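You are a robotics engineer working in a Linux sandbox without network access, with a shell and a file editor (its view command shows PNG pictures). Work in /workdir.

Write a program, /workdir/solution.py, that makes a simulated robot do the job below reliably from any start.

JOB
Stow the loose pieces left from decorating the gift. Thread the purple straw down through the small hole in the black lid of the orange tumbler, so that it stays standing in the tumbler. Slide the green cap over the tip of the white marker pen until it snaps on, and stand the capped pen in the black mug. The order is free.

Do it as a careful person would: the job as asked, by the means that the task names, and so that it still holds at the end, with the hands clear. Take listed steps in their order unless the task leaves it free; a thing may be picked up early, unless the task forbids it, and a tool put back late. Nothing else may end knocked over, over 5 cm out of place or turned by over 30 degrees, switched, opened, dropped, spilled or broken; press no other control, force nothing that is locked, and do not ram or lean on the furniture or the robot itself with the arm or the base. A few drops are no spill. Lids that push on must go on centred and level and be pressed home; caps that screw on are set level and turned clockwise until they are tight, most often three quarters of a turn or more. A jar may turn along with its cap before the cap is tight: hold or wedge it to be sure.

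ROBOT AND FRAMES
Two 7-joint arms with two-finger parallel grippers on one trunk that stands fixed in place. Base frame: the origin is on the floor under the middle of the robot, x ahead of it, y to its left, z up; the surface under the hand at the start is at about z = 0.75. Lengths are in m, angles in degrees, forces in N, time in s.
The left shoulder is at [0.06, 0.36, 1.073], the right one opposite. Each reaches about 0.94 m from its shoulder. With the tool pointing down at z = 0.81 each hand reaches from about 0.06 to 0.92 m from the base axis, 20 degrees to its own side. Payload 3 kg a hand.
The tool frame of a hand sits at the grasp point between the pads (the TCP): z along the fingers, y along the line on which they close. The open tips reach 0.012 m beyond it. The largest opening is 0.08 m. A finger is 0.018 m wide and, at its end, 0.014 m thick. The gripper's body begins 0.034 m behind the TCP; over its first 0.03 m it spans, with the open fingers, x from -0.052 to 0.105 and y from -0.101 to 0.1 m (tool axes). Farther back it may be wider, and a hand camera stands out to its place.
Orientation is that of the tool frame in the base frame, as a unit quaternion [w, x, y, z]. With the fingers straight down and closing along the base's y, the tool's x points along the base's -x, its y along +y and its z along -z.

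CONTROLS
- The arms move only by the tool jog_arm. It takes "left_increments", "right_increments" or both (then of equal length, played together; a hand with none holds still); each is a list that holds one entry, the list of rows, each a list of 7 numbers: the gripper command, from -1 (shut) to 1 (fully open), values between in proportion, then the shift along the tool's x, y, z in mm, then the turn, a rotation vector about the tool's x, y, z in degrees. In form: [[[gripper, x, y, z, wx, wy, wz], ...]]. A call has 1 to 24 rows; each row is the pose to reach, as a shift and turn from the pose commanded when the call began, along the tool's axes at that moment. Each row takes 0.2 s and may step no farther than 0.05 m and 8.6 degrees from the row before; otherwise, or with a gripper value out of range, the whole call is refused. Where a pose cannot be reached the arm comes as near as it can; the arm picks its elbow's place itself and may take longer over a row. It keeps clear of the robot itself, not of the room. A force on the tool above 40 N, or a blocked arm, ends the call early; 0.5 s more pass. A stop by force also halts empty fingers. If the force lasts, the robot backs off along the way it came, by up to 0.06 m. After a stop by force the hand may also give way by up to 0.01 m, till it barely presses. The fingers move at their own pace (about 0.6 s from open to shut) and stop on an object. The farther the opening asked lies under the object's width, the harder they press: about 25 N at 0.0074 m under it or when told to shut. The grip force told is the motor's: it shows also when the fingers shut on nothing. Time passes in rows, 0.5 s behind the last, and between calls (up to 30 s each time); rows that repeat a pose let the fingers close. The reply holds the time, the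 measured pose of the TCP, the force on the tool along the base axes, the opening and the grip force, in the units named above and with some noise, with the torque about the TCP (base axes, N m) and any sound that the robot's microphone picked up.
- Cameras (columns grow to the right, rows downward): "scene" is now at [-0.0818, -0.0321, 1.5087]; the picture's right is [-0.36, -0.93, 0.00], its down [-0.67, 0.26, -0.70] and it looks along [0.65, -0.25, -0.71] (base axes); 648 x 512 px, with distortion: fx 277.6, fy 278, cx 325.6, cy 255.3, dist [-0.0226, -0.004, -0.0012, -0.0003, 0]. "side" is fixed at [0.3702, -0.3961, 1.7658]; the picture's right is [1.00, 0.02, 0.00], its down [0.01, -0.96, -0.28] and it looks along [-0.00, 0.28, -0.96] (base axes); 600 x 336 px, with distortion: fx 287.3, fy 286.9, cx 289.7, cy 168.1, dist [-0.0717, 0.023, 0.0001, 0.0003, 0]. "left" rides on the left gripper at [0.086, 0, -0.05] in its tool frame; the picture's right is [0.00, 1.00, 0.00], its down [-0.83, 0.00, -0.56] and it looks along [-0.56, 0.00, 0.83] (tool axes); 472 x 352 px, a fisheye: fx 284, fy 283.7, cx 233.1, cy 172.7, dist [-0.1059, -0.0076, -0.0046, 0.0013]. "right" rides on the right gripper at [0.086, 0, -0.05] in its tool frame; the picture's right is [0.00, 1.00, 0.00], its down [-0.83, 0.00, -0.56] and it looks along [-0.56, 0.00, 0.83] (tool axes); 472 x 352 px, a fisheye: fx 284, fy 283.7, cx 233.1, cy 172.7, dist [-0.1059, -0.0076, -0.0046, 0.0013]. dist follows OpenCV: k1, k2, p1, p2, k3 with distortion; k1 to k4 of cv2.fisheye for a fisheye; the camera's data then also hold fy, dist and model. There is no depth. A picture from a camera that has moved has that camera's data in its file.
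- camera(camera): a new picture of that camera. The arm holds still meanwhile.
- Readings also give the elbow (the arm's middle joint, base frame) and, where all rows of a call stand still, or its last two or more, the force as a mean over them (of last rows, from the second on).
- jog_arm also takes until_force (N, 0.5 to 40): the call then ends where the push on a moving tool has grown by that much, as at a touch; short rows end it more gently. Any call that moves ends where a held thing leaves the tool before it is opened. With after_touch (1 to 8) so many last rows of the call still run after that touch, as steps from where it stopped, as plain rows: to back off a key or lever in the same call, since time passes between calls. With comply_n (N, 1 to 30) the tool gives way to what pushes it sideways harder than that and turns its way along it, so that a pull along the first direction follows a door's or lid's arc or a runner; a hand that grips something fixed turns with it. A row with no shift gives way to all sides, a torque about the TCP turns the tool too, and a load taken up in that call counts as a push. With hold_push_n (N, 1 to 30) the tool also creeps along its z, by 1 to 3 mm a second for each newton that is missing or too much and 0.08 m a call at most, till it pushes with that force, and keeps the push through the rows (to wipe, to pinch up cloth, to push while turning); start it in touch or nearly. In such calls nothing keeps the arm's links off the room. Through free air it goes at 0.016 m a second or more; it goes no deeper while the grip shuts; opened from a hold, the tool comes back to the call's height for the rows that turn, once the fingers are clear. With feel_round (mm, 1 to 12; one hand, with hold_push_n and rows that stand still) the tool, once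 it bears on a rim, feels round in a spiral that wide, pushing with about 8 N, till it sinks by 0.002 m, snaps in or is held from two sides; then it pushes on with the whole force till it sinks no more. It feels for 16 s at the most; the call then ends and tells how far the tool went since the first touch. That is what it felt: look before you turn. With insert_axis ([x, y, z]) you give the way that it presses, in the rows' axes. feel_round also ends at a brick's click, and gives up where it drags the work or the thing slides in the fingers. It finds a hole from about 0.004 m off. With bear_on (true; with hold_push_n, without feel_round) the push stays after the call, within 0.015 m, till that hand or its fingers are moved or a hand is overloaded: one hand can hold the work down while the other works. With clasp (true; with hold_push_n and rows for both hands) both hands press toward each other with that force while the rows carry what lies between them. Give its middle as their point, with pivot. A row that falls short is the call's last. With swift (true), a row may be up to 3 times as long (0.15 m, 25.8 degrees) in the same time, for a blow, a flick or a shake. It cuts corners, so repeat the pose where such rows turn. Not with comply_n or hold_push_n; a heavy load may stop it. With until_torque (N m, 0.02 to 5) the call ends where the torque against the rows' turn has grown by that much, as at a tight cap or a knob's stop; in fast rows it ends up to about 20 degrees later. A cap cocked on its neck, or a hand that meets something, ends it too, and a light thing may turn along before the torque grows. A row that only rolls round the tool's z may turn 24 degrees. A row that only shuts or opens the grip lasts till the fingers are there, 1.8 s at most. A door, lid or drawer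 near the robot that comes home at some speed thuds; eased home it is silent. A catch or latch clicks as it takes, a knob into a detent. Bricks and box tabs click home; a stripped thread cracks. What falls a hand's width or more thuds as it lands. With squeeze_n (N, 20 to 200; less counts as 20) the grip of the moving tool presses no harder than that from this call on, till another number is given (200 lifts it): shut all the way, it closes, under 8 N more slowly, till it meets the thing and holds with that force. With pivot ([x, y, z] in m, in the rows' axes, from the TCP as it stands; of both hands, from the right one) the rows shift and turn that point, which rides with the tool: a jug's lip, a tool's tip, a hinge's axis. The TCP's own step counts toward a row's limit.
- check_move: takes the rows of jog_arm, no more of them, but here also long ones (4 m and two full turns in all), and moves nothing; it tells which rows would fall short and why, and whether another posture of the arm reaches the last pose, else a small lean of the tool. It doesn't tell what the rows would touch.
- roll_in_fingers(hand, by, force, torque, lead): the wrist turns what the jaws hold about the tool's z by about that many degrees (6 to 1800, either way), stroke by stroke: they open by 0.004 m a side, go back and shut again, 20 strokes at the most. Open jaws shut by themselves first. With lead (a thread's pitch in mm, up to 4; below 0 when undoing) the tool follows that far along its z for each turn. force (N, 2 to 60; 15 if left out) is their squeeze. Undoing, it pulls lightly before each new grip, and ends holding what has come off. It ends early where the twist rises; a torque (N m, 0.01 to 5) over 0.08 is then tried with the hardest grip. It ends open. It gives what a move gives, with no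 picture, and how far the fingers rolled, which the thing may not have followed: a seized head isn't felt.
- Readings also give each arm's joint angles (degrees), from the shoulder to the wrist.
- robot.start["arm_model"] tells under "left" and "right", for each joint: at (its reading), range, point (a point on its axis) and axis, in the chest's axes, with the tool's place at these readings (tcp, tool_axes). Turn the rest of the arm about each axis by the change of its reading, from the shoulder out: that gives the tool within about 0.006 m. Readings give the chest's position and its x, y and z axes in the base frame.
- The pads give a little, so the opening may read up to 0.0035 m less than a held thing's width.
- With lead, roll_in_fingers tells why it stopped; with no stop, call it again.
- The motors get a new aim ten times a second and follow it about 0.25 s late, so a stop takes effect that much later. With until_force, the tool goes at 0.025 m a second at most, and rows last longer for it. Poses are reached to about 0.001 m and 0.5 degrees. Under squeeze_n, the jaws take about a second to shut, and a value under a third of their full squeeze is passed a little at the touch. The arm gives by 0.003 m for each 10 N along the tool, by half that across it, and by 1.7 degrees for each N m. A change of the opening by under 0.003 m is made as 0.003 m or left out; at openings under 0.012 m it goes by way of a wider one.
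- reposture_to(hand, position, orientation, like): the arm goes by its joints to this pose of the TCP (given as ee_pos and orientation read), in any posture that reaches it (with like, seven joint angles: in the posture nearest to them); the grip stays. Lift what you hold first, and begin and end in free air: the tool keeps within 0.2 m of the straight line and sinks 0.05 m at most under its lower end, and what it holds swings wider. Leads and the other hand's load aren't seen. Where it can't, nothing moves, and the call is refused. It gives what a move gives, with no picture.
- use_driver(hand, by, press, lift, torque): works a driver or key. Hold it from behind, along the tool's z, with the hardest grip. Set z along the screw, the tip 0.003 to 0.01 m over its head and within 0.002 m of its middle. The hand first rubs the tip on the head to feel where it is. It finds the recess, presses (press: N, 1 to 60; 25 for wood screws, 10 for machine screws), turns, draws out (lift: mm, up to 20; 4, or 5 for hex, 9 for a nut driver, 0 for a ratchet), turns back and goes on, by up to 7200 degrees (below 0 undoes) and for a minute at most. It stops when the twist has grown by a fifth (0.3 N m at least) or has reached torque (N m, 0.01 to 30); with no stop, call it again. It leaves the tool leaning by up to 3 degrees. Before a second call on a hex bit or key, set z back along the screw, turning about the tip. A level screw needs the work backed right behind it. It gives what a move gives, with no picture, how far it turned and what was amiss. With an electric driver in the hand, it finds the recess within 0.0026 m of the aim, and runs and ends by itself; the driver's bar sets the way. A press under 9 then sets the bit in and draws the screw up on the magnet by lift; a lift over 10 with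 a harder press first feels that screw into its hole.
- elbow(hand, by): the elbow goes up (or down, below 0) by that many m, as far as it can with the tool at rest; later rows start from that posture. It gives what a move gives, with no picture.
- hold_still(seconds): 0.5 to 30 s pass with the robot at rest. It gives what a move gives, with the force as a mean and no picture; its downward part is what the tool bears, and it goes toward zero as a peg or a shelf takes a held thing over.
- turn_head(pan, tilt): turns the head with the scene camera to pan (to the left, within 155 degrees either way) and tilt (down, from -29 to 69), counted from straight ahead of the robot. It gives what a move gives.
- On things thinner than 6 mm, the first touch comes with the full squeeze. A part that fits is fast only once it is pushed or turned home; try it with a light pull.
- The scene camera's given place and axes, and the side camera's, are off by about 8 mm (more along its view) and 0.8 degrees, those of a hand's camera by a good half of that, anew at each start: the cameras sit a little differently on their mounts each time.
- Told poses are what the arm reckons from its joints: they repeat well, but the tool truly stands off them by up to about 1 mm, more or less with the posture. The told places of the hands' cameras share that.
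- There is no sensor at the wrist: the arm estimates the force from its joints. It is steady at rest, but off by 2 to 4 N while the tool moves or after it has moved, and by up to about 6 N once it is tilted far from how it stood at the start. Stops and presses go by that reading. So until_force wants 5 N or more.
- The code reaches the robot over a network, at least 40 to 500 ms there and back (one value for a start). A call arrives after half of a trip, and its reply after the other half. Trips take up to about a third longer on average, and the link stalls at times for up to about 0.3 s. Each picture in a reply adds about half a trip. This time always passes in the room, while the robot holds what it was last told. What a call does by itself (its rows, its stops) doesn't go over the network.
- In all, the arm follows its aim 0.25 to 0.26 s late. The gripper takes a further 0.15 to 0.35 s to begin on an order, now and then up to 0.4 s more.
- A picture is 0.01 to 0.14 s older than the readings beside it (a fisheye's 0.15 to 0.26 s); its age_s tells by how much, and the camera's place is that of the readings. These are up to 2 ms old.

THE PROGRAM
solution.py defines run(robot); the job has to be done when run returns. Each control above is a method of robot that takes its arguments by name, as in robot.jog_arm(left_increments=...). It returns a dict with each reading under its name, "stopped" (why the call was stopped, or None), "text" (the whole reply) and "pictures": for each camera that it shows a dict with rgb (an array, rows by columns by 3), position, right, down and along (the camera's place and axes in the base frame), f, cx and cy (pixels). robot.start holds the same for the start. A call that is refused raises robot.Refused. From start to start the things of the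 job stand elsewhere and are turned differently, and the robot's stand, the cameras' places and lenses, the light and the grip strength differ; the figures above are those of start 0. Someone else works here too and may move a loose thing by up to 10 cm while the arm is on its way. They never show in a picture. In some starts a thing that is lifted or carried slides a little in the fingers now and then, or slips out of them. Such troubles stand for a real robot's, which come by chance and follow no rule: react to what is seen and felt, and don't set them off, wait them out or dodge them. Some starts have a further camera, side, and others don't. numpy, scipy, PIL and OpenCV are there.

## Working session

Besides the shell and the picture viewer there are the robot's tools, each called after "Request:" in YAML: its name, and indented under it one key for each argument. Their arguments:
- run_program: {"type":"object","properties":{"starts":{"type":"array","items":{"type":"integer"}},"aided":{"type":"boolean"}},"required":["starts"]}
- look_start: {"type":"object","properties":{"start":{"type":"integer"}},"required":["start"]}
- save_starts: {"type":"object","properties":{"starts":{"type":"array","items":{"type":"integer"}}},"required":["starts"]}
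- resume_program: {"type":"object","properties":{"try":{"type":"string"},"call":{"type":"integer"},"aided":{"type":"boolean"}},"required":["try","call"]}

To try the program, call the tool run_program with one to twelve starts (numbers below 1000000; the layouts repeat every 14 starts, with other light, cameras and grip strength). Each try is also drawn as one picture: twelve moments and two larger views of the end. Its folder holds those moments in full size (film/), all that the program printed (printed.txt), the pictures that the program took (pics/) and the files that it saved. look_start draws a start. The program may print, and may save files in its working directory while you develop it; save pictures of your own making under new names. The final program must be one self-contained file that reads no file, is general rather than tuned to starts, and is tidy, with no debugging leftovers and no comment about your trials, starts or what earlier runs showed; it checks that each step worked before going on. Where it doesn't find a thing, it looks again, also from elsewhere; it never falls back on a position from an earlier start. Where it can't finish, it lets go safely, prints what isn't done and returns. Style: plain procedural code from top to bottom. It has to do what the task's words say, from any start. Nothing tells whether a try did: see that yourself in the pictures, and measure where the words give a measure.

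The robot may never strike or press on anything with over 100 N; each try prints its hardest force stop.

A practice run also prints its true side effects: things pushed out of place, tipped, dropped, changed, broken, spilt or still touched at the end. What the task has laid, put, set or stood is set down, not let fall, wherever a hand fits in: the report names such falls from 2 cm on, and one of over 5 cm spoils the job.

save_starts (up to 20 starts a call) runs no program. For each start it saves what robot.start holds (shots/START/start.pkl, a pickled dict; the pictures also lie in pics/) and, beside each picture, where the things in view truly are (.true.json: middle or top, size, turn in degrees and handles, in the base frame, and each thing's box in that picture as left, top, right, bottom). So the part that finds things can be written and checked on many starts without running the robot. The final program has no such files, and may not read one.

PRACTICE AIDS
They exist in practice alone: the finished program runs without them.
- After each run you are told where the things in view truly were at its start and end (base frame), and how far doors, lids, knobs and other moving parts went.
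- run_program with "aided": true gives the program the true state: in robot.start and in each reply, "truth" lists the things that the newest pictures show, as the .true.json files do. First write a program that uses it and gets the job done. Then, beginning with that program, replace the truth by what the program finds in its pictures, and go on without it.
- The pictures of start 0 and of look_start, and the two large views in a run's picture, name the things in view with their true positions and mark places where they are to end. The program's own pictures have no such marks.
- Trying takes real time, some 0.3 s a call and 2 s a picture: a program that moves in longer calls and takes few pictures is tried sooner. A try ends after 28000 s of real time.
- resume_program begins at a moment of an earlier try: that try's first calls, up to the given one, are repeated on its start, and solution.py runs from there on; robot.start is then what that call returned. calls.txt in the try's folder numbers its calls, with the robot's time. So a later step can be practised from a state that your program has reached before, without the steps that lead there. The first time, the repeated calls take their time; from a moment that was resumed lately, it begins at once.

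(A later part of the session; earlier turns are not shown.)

View /workdir/v/scene0.png

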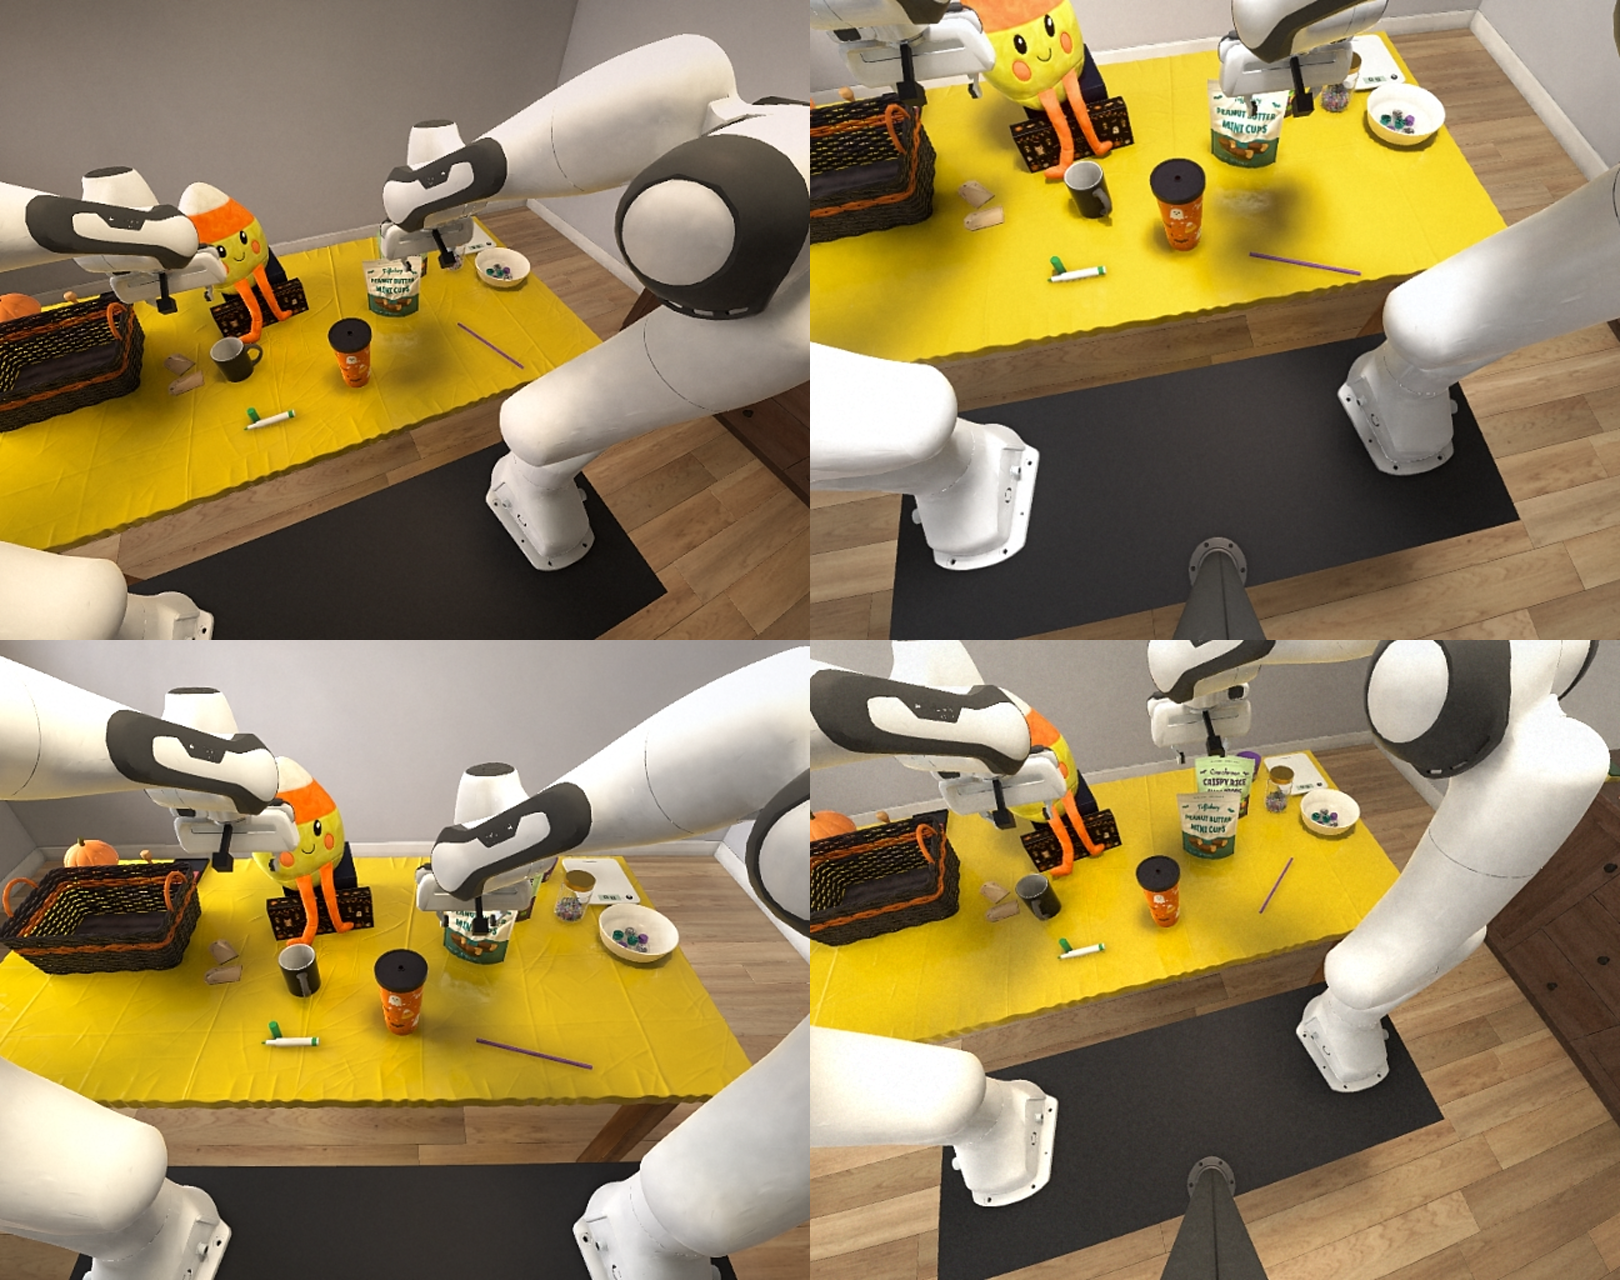

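View /workdir/v/scene4.png

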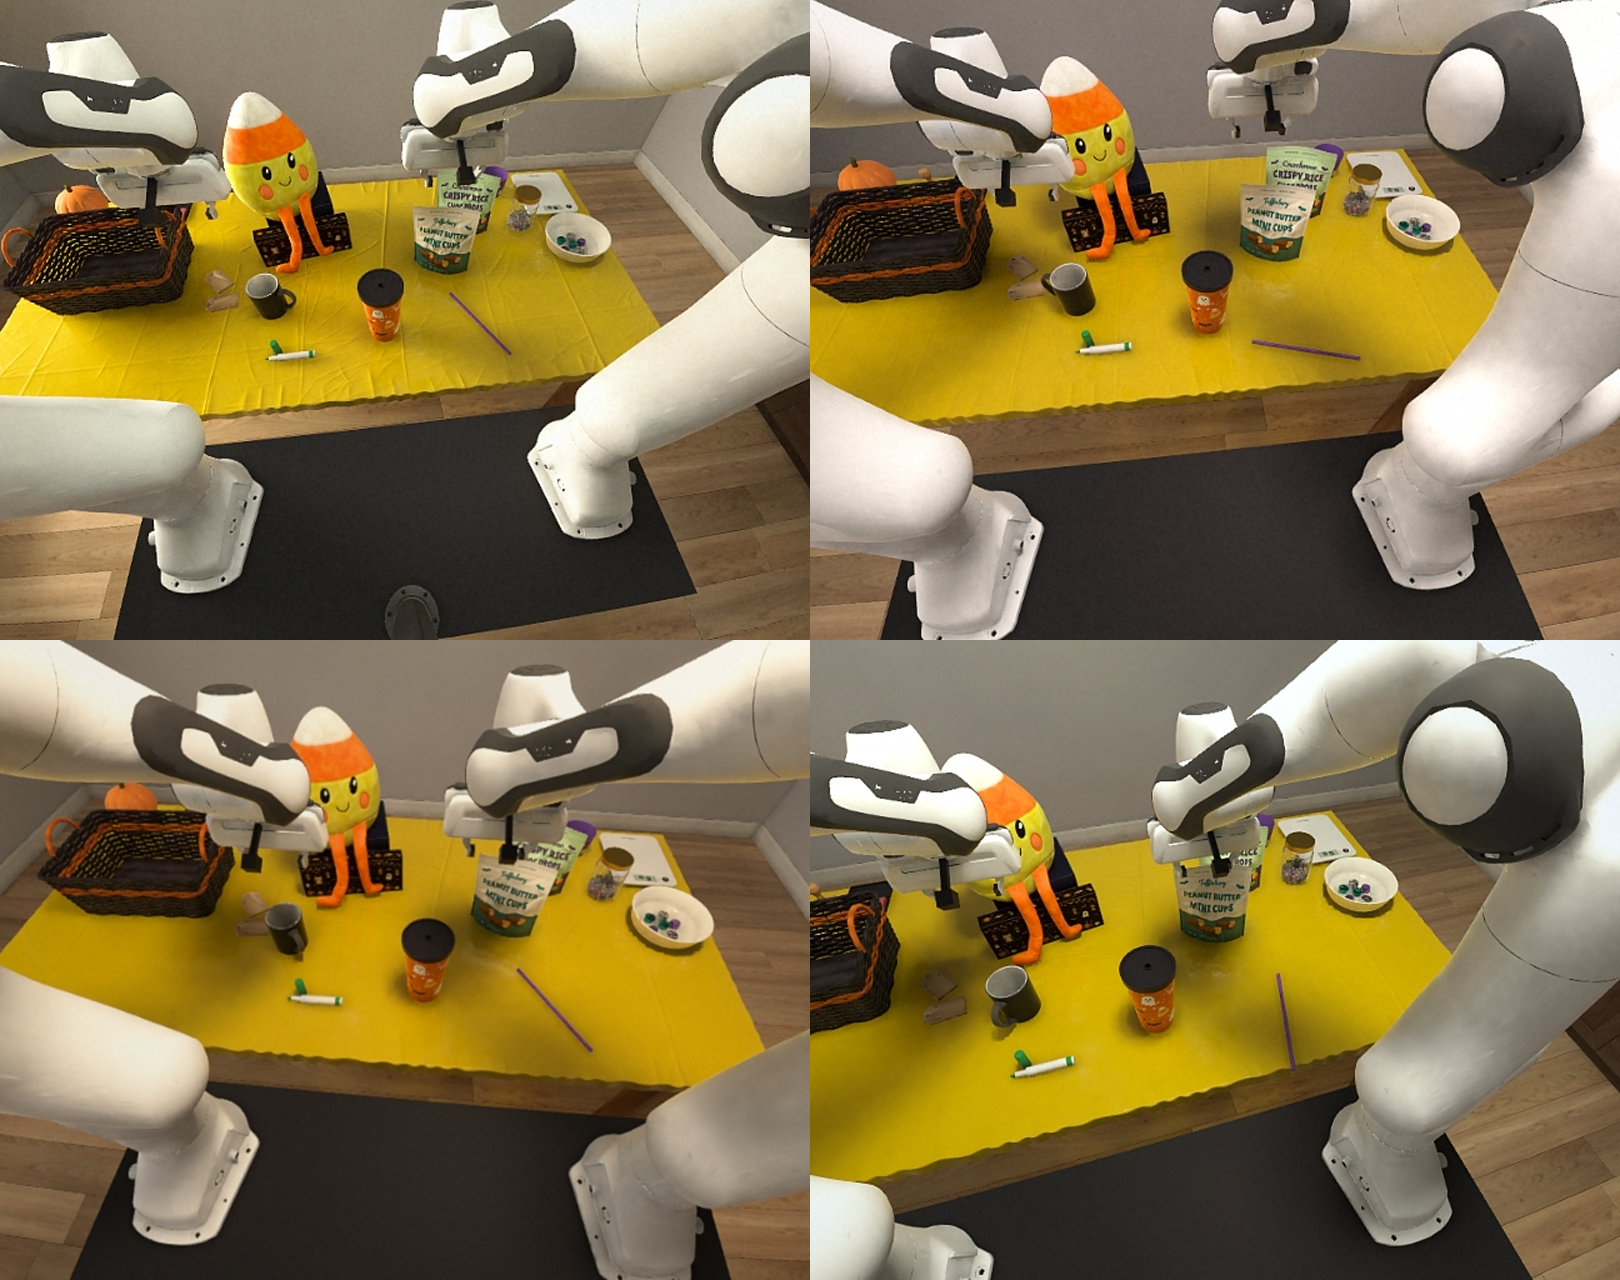

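View /workdir/v/scene8.png

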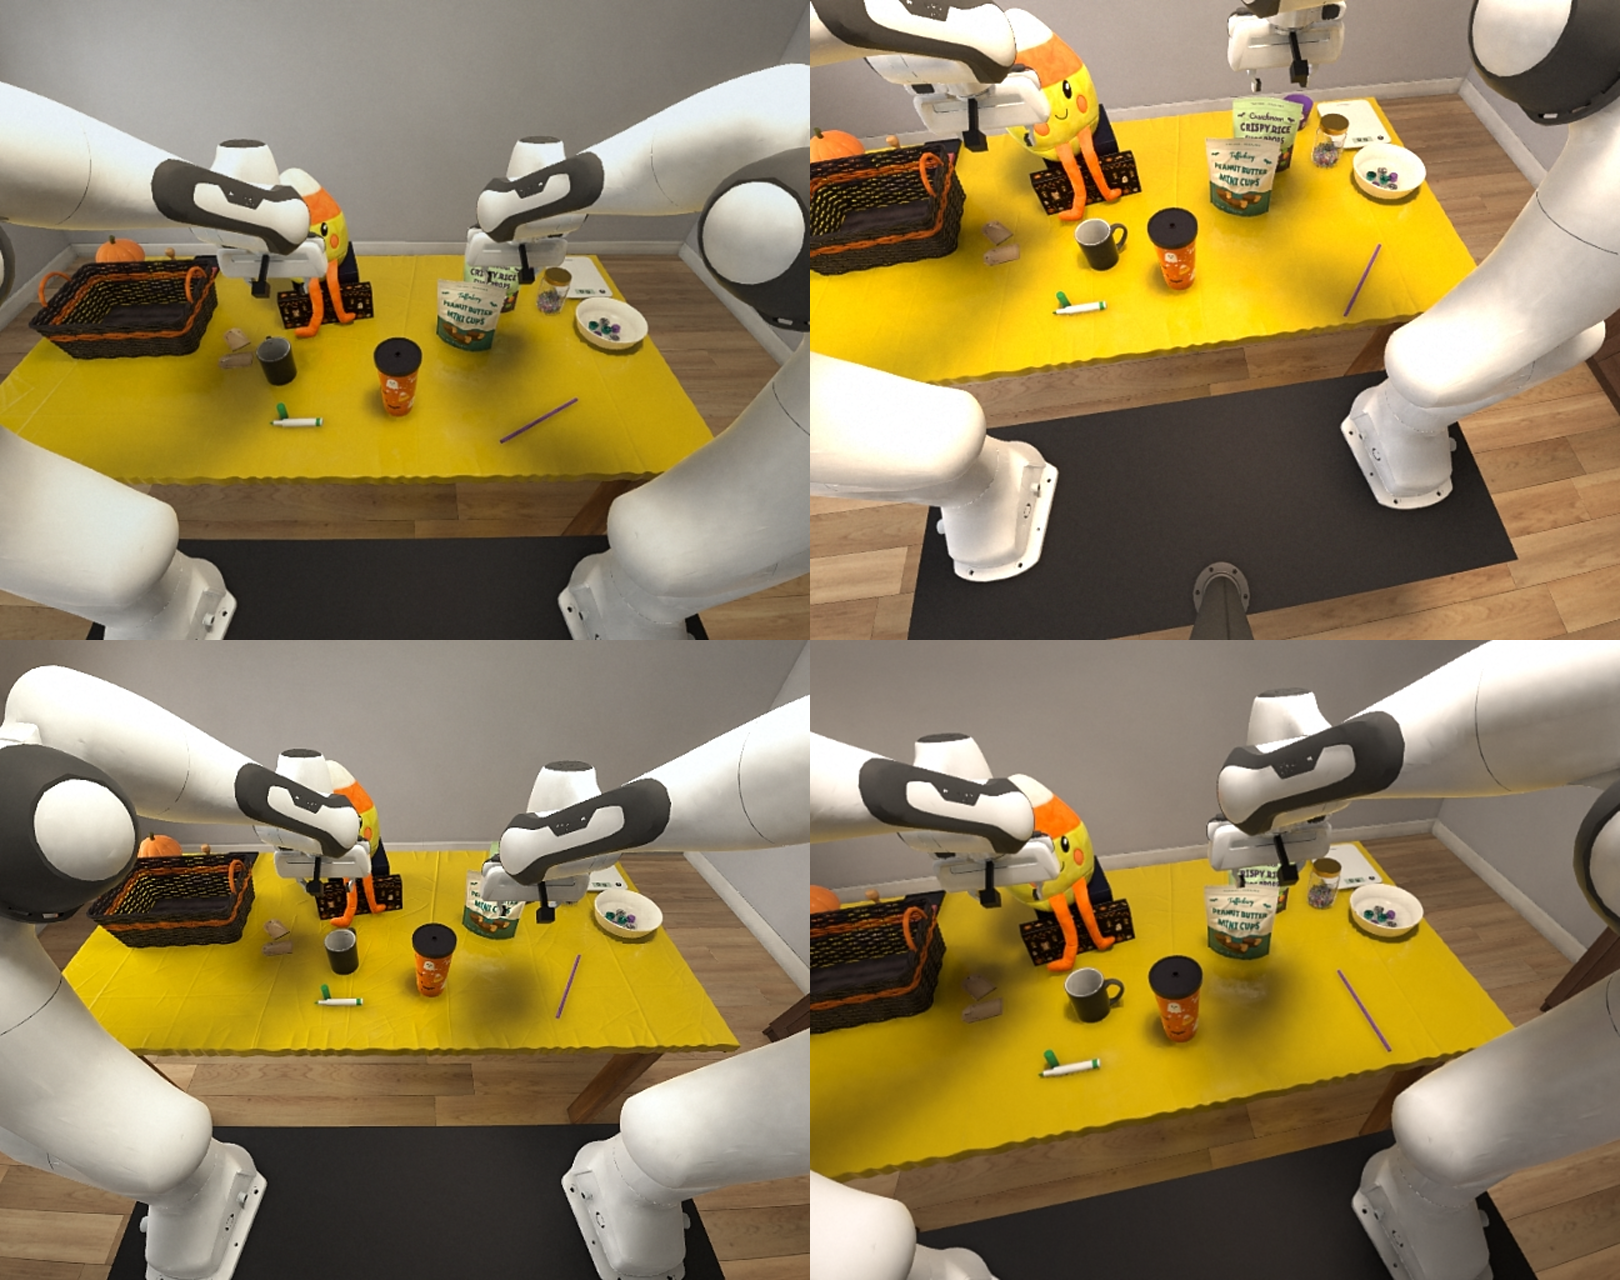

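```bash
cd /workdir; cat > explore_base.py <<'E'
import numpy as np, cv2, pickle, time
from scipy.spatial.transform import Rotation as Rot
S={}
def pose(r,h):
    q=r[h+'_orientation']
    return np.array(r[h+'_ee_pos'],float), Rot.from_quat([q[1],q[2],q[3],q[0]]).as_matrix()
def frame(z,x):
    z=np.array(z,float); z/=np.linalg.norm(z); x=np.array(x,float); x-=z*(x@z); x/=np.linalg.norm(x)
    return np.column_stack([x,np.cross(z,x),z])
def move(robot,h,p,R,g=None,step=0.04,turn=8.0,**kw):
    if g is not None: S[h]=g
    while True:
        p0,R0=pose(S['r'],h)
        d=R0.T@(np.array(p)-p0); w=Rot.from_matrix(R0.T@R).as_rotvec(degrees=True)
        n=max(1,int(np.ceil(max(np.linalg.norm(d)/step,np.linalg.norm(w)/turn))))
        rows=[[S[h],*(d*1000*i/n),*(w*i/n)] for i in range(1,min(n,24)+1)]
        t=time.time()
        r=robot.jog_arm(**{h+'_increments':[[[float(x) for x in row] for row in rows]]},**kw)
        S['r']=r
        print('move',h,np.round(p,4),r[h+'_ee_pos'],r['stopped'],list(r['pictures']),round(time.time()-t,1),r[h+'_joint angles'])
        if n<=24 or r['stopped']: return r
def snap(robot,c,name):
    r=robot.camera(camera=c)
    pickle.dump(r,open(name+'.pkl','wb'))
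    return r
def look(robot,h,target,dist,az,el,name):
    a=-np.array([np.cos(np.radians(az))*np.cos(np.radians(el)),np.sin(np.radians(az))*np.cos(np.radians(el)),np.sin(np.radians(el))])
    rt=np.array([np.sin(np.radians(az)),-np.cos(np.radians(az)),0])
    C=np.column_stack([rt,np.cross(a,rt),a])
    Ct=np.column_stack([[0,1,0],[-0.8267,0,-0.5628],[-0.5628,0,0.8267]])
    R=C@Ct.T
    U,_,V=np.linalg.svd(R);R=U@V
    p=np.array(target)-a*dist-R@np.array([0.086,0,-0.05])
    move(robot,h,p,R)
    return snap(robot,h,name)
def init(robot):
    S.update(r=robot.start,left=1.0,right=1.0)
E
cat explore_base.py > solution.py; cat >> solution.py <<'E'
def run(robot):
    init(robot)
    D=frame([0,0,-1],[-1,0,0])
    r=move(robot,'right',[0.45,-0.45,1.0],D)
    print(r['text'])
    move(robot,'left',[0.45,0.2,1.0],D)
    cap=[0.417,0.16,0.79]
    look(robot,'left',cap,0.2,180,80,'a0')
    look(robot,'left',cap,0.13,180,80,'a1')
    look(robot,'left',cap,0.14,180,56,'a2')
    look(robot,'left',[0.4,0.17,0.76],0.16,150,56,'a3')
    move(robot,'left',[0.45,0.2,1.0],D)
    look(robot,'left',[0.583,0.19,0.84],0.2,180,70,'a4')
    move(robot,'left',[0.4,0.3,1.0],D)
    look(robot,'right',[0.42,-0.48,0.754],0.25,180,75,'b0')
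    move(robot,'right',[0.45,-0.3,1.05],D)
    look(robot,'right',[0.45,-0.1,0.927],0.14,180,56,'b1')
    look(robot,'right',[0.45,-0.1,0.927],0.13,180,80,'b2')
    r=robot.check_move(right_increments=[[[1,0,0,-100,0,0,0],[1,0,0,-900,0,0,0]]])
    print(r)
E
```

```text
(no output)
```

Request:
run_program:
  starts: [0]
  aided: true

```text
start 0: the program ran to its end; ended at 21 s after 22 calls; force stops 0; side effects: none; picture: runs/002_start0/film.png
truly, at the start (base frame, m): straw middle [0.422, -0.481, 0.754], turned -157.0 degrees; straw hole top [0.45, -0.1, 0.754], turned -100.0 degrees; marker pen middle [0.399, 0.129, 0.758], turned 1.0 degrees; mug top [0.583, 0.191, 0.757], turned -89.0 degrees; mug middle [0.583, 0.173, 0.797], turned -89.0 degrees; candy corn plush toy middle [0.753, 0.142, 0.894]; tumbler lid middle [0.45, -0.1, 0.92], turned -90.0 degrees; wooden gift tag middle [0.59, 0.325, 0.752], turned -82.0 degrees; black bath bomb box middle [0.748, 0.102, 0.804], turned -79.0 degrees; pouch of peanut butter cups middle [0.655, -0.275, 0.847], turned -112.0 degrees; wooden gift tag middle [0.67, 0.35, 0.752], turned -140.0 degrees; halloween tumbler middle [0.45, -0.1, 0.836], turned -90.0 degrees; marker cap middle [0.417, 0.16, 0.773], turned -90.0 degrees; navy box lid middle [0.856, 0.116, 0.862], turned -78.0 degrees; navy gift box middle [0.856, 0.116, 0.816], turned -78.0 degrees; bath bomb box flap middle [0.773, -0.022, 0.803], turned to 0.0 degrees (shut 0.0, open 150.0)
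truly, at the end (base frame, m): straw middle [0.422, -0.481, 0.754], turned -157.0 degrees; straw hole top [0.45, -0.1, 0.754], turned -100.0 degrees; marker pen middle [0.399, 0.129, 0.758], turned 1.0 degrees; mug top [0.583, 0.191, 0.757], turned -89.0 degrees; tumbler lid middle [0.45, -0.1, 0.92], turned -90.0 degrees; halloween tumbler middle [0.45, -0.1, 0.836], turned -90.0 degrees; marker cap middle [0.417, 0.16, 0.773], turned -90.0 degrees; pouch of peanut butter cups middle [0.655, -0.275, 0.847], turned -112.0 degrees; mug middle [0.583, 0.173, 0.797], turned -89.0 degrees; wooden gift tag middle [0.59, 0.325, 0.752], turned -82.0 degrees; bath bomb box flap middle [0.773, -0.022, 0.803], turned to 0.0 degrees (shut 0.0, open 150.0); wooden gift tag middle [0.67, 0.35, 0.752], turned -140.0 degrees; black bath bomb box middle [0.748, 0.102, 0.804], turned -79.0 degrees; candy corn plush toy middle [0.753, 0.142, 0.894]; pouch of crispy chocolates middle [0.8, -0.365, 0.845], turned -102.0 degrees; navy box lid middle [0.856, 0.116, 0.862], turned -78.0 degrees
truly, parts that move: bath bomb box flap turns from 0 (shut) to 150 (open) degrees: 0 at the start, 0 to 0 on the way, 0 at the end
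w 2: the arm is stretched; short by 0.602 m and 0.0 degrees; no clear posture reaches the last pose from here)', 'truth': [{'name': 'straw', 'centre': [0.422, -0.481, 0.754], 'size': [0.23, 0.008, 0.008], 'yaw': -157.0, 'tilt': 0, 'foot_top_z': [0.75, 0.758]}, {'name': 'straw hole', 'top': [0.45, -0.1, 0.754], 'size': [0.011, 0.011], 'yaw': -100.0}, {'name': 'marker pen', 'centre': [0.399, 0.129, 0.758], 'size': [0.017, 0.016, 0.118], 'yaw': 1.0, 'tilt': 90, 'foot_top_z': [0.748, 0.769]}, {'name': 'mug', 'top': [0.583, 0.191, 0.757], 'size': [0.051, 0.051], 'yaw': -89.0}, {'name': 'tumbler lid', 'centre': [0.45, -0.1, 0.92], 'size': [0.1, 0.097, 0.014], 'yaw': -90.0, 'tilt': 0, 'foot_top_z': [0.913, 0.927]}, {'name': 'halloween tumbler', 'centre': [0.45, -0.1, 0.836], 'size': [0.092, 0.09, 0.172], 'yaw': -90.0, 'tilt': 0, 'foot_top_z': [0.75, 0.922]}, {'name': 'marker cap', 'centre': [0.417, 0.16, 0.773], 'size': [0.018, 0.017, 0.047], 'yaw': -90.0, 'tilt': 0, 'foot_top_z': [0.75, 0.797]}, {'name': 'pouch of peanut butter cups', 'centre': [0.655, -0.275, 0.847], 'size': [0.165, 0.073, 0.195], 'yaw': -112.0, 'tilt': 0, 'foot_top_z': [0.75, 0.945]}, {'name': 'mug', 'centre': [0.583, 0.173, 0.797], 'size': [0.116, 0.078, 0.095], 'yaw': -89.0, 'tilt': 0, 'foot_top_z': [0.75, 0.845], 'handles': [[0.585, 0.119, 0.805]]}, {'name': 'wooden gift tag', 'centre': [0.59, 0.325, 0.752], 'size': [0.084, 0.05, 0.004], 'yaw': -82.0, 'tilt': 0, 'foot_top_z': [0.75, 0.754]}, {'name': 'bath bomb box flap', 'centre': [0.773, -0.022, 0.803], 'handles': [[0.788, -0.019, 0.802]], 'moves': 'turns', 'axis': [0.0, 0.0, -1.0], 'pivot': [0.755, -0.026, 0.75], 'now': 0.0, 'shut_open': [0.0, 150.0]}, {'name': 'wooden gift tag', 'centre': [0.67, 0.35, 0.752], 'size': [0.084, 0.05, 0.004], 'yaw': -140.0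, 'tilt': 0, 'foot_top_z': [0.75, 0.754]}, {'name': 'black bath bomb box', 'centre': [0.748, 0.102, 0.804], 'size': [0.252, 0.036, 0.108], 'yaw': -79.0, 'tilt': 0, 'foot_top_z': [0.75, 0.857]}, {'name': 'candy corn plush toy', 'centre': [0.753, 0.142, 0.894], 'corners': [[0.903, 0.087, 0.973], [0.813, 0.246, 1.014], [0.663, 0.178, 0.773], [0.815, 0.041, 0.974]], 'top_z': 1.15}, {'name': 'pouch of crispy chocolates', 'centre': [0.8, -0.365, 0.845], 'size': [0.17, 0.065, 0.19], 'yaw': -102.0, 'tilt': 0, 'foot_top_z': [0.75, 0.94]}, {'name': 'navy box lid', 'centre': [0.856, 0.116, 0.862], 'size': [0.181, 0.165, 0.047], 'yaw': -78.0, 'tilt': 0, 'foot_top_z': [0.838, 0.885]}], 'pictures': {}}
```

```bash
cd /workdir; ls runs/002_start0 runs/002_start0/pics; cut -c1-400 runs/002_start0/printed.txt; cut -c1-200 runs/002_start0/calls.txt | head -8; python3 -c "
import pickle,cv2,numpy as np
ims=[]
for n in ['a0','a1','a2','a3','a4','b0','b1','b2']:
    r=pickle.load(open(f'runs/002_start0/{n}.pkl','rb'))
    p=list(r['pictures'].values())[0]
    ims.append(cv2.resize(p['rgb'],None,fx=1.7,fy=1.7,interpolation=cv2.INTER_CUBIC))
cv2.imwrite('v/a.png',np.vstack([np.hstack(ims[:2]),np.hstack(ims[2:4])])[:,:,::-1])
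cv2.imwrite('v/b.png',np.vstack([np.hstack(ims[4:6]),np.hstack(ims[6:8])])[:,:,::-1])
print(r['text'])
"
```

```text
runs/002_start0:
a0.pkl
a1.pkl
a2.pkl
a3.pkl
a4.pkl
b0.pkl
b1.pkl
b2.pkl
calls.txt
film
film.png
pics
printed.txt
solution.py

runs/002_start0/pics:
000_left.json
000_left.png
000_right.json
000_right.png
000_scene.json
000_scene.png
000_side.json
000_side.png
004_left.json
004_left.png
007_left.json
007_left.png
009_left.json
009_left.png
011_left.json
011_left.png
015_left.json
015_left.png
018_right.json
018_right.png
022_right.json
022_right.png
024_right.json
024_right.png
move right [ 0.45 -0.45  1.  ] [0.4495, -0.4504, 0.9998] None [] 1.5 [-5.6, -20.2, -7.5, 151.3, -3.4, 48.9, -10.4]
clock: 1.6
left_ee_pos: [0.5976, 0.2195, 1.0059]
left_orientation: [0.0, 0.0, 1.0, 0.0]
left_wrist_force: [-0.4, -2.6, 3.1]
left_ft_torque: [0.09, -0.18, 0.01]
left_finger_gap: 0.0799
left_grip_force: 0.1
left_joint angles: [10.2, 5.4, 4.5, 121.8, -0.5, 52.7, 15.0]
left_elbow: [0.169, 0.3339, 1.38]
right_ee_pos: [0.4495, -0.4504, 0.9998]
right_orientation: [0.0, 0.001, 1.0, 0.001]
right_wrist_force: [-0.4, -0.4, -2.0]
right_ft_torque: [0.09, -0.01, 0.01]
right_finger_gap: 0.0799
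right_grip_force: 0.0
right_joint angles: [-5.6, -20.2, -7.5, 151.3, -3.4, 48.9, -10.4]
right_elbow: [0.027, -0.368, 1.3979]
right joints allow a turn about the tool's z of: [140.0, -240.0]
chest position: [0.0002, -0.0001, 1.0729]
chest axes: [[1.0, -0.0001, -0.0001], [0.0001, 1.0, 0.0], [0.0001, 0.0, 1.0]]
head pan, tilt: [-21.3, 45.6]
move left [0.45 0.2  1.  ] [0.4499, 0.2004, 0.9998] None [] 1.3 [14.0, -16.6, 8.3, 147.9, 3.1, 48.3, 20.0]
move left [0.4402 0.16   0.9061] [0.4393, 0.1601, 0.9066] None [] 1.4 [15.4, 7.0, 8.8, 134.2, 9.8, 61.7, 17.9]
move left [0.4523 0.16   0.8371] [0.4522, 0.1597, 0.8367] None [] 1.1 [15.4, 17.5, 8.4, 132.4, 8.8, 53.1, 17.1]
move left [0.4245 0.16   0.8557] [0.425, 0.1603, 0.8562] None [] 1.3 [20.1, 3.5, 8.3, 153.2, -0.6, 23.6, 29.2]
move left [0.3968 0.1718 0.8423] [0.3965, 0.1716, 0.8416] None [] 1.3 [18.7, 2.4, 10.2, 158.7, -0.6, 19.1, -0.7]
move left [0.45 0.2  1.  ] [0.4494, 0.2003, 1.0008] None [] 1.4 [13.6, -16.5, 8.7, 147.6, 3.2, 48.8, 20.3]
move left [0.5856 0.19   0.9583] [0.5859, 0.189, 0.9585] None [] 1.1 [10.9, 15.6, 6.2, 113.2, 2.6, 64.7, 15.6]
move left [0.4 0.3 1. ] [0.4001, 0.3004, 0.9998] None [] 1.5 [7.5, -31.1, 2.4, 160.4, 2.0, 50.5, 8.3]
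move right [ 0.42   -0.48    0.9199] [0.4202, -0.48, 0.9199] None [] 1.1 [-7.6, -4.3, -8.8, 145.9, -7.0, 57.0, -11.5]
move right [ 0.45 -0.3   1.05] [0.4504, -0.3009, 1.05] None [] 2.1 [3.7, -25.6, 4.7, 148.0, 2.4, 57.5, 6.7]
move right [ 0.4575 -0.1     0.9927] [0.4566, -0.0991, 0.9923] None [] 2.0 [12.2, -6.7, 21.0, 138.4, 3.0, 48.0, 30.9]
move right [ 0.4853 -0.1     0.9741] [0.4842, -0.0998, 0.9739] None [] 2.1 [10.0, 10.8, 18.2, 118.1, 8.3, 73.3, 24.5]
{'stopped': None, 'text': 'right hand would fall short: row 2 (row 2: the arm is stretched; short by 0.602 m and 0.0 degrees; no clear posture reaches the last pose from here)', 'right hand would fall short': 'row 2 (row 2: the arm is stretched; short by 0.602 m and 0.0 degrees; no clear posture reaches the last pose from here)', 'truth': [{'name': 'straw', 'centre': [0.422, -0.481, 0.754], 'size'
1 1.6 s jog_arm
2 3.1 s jog_arm
3 4.4 s jog_arm
4 4.5 s camera
5 5.5 s jog_arm
6 5.5 s camera
7 7.0 s jog_arm
8 7.0 s camera
taken
```

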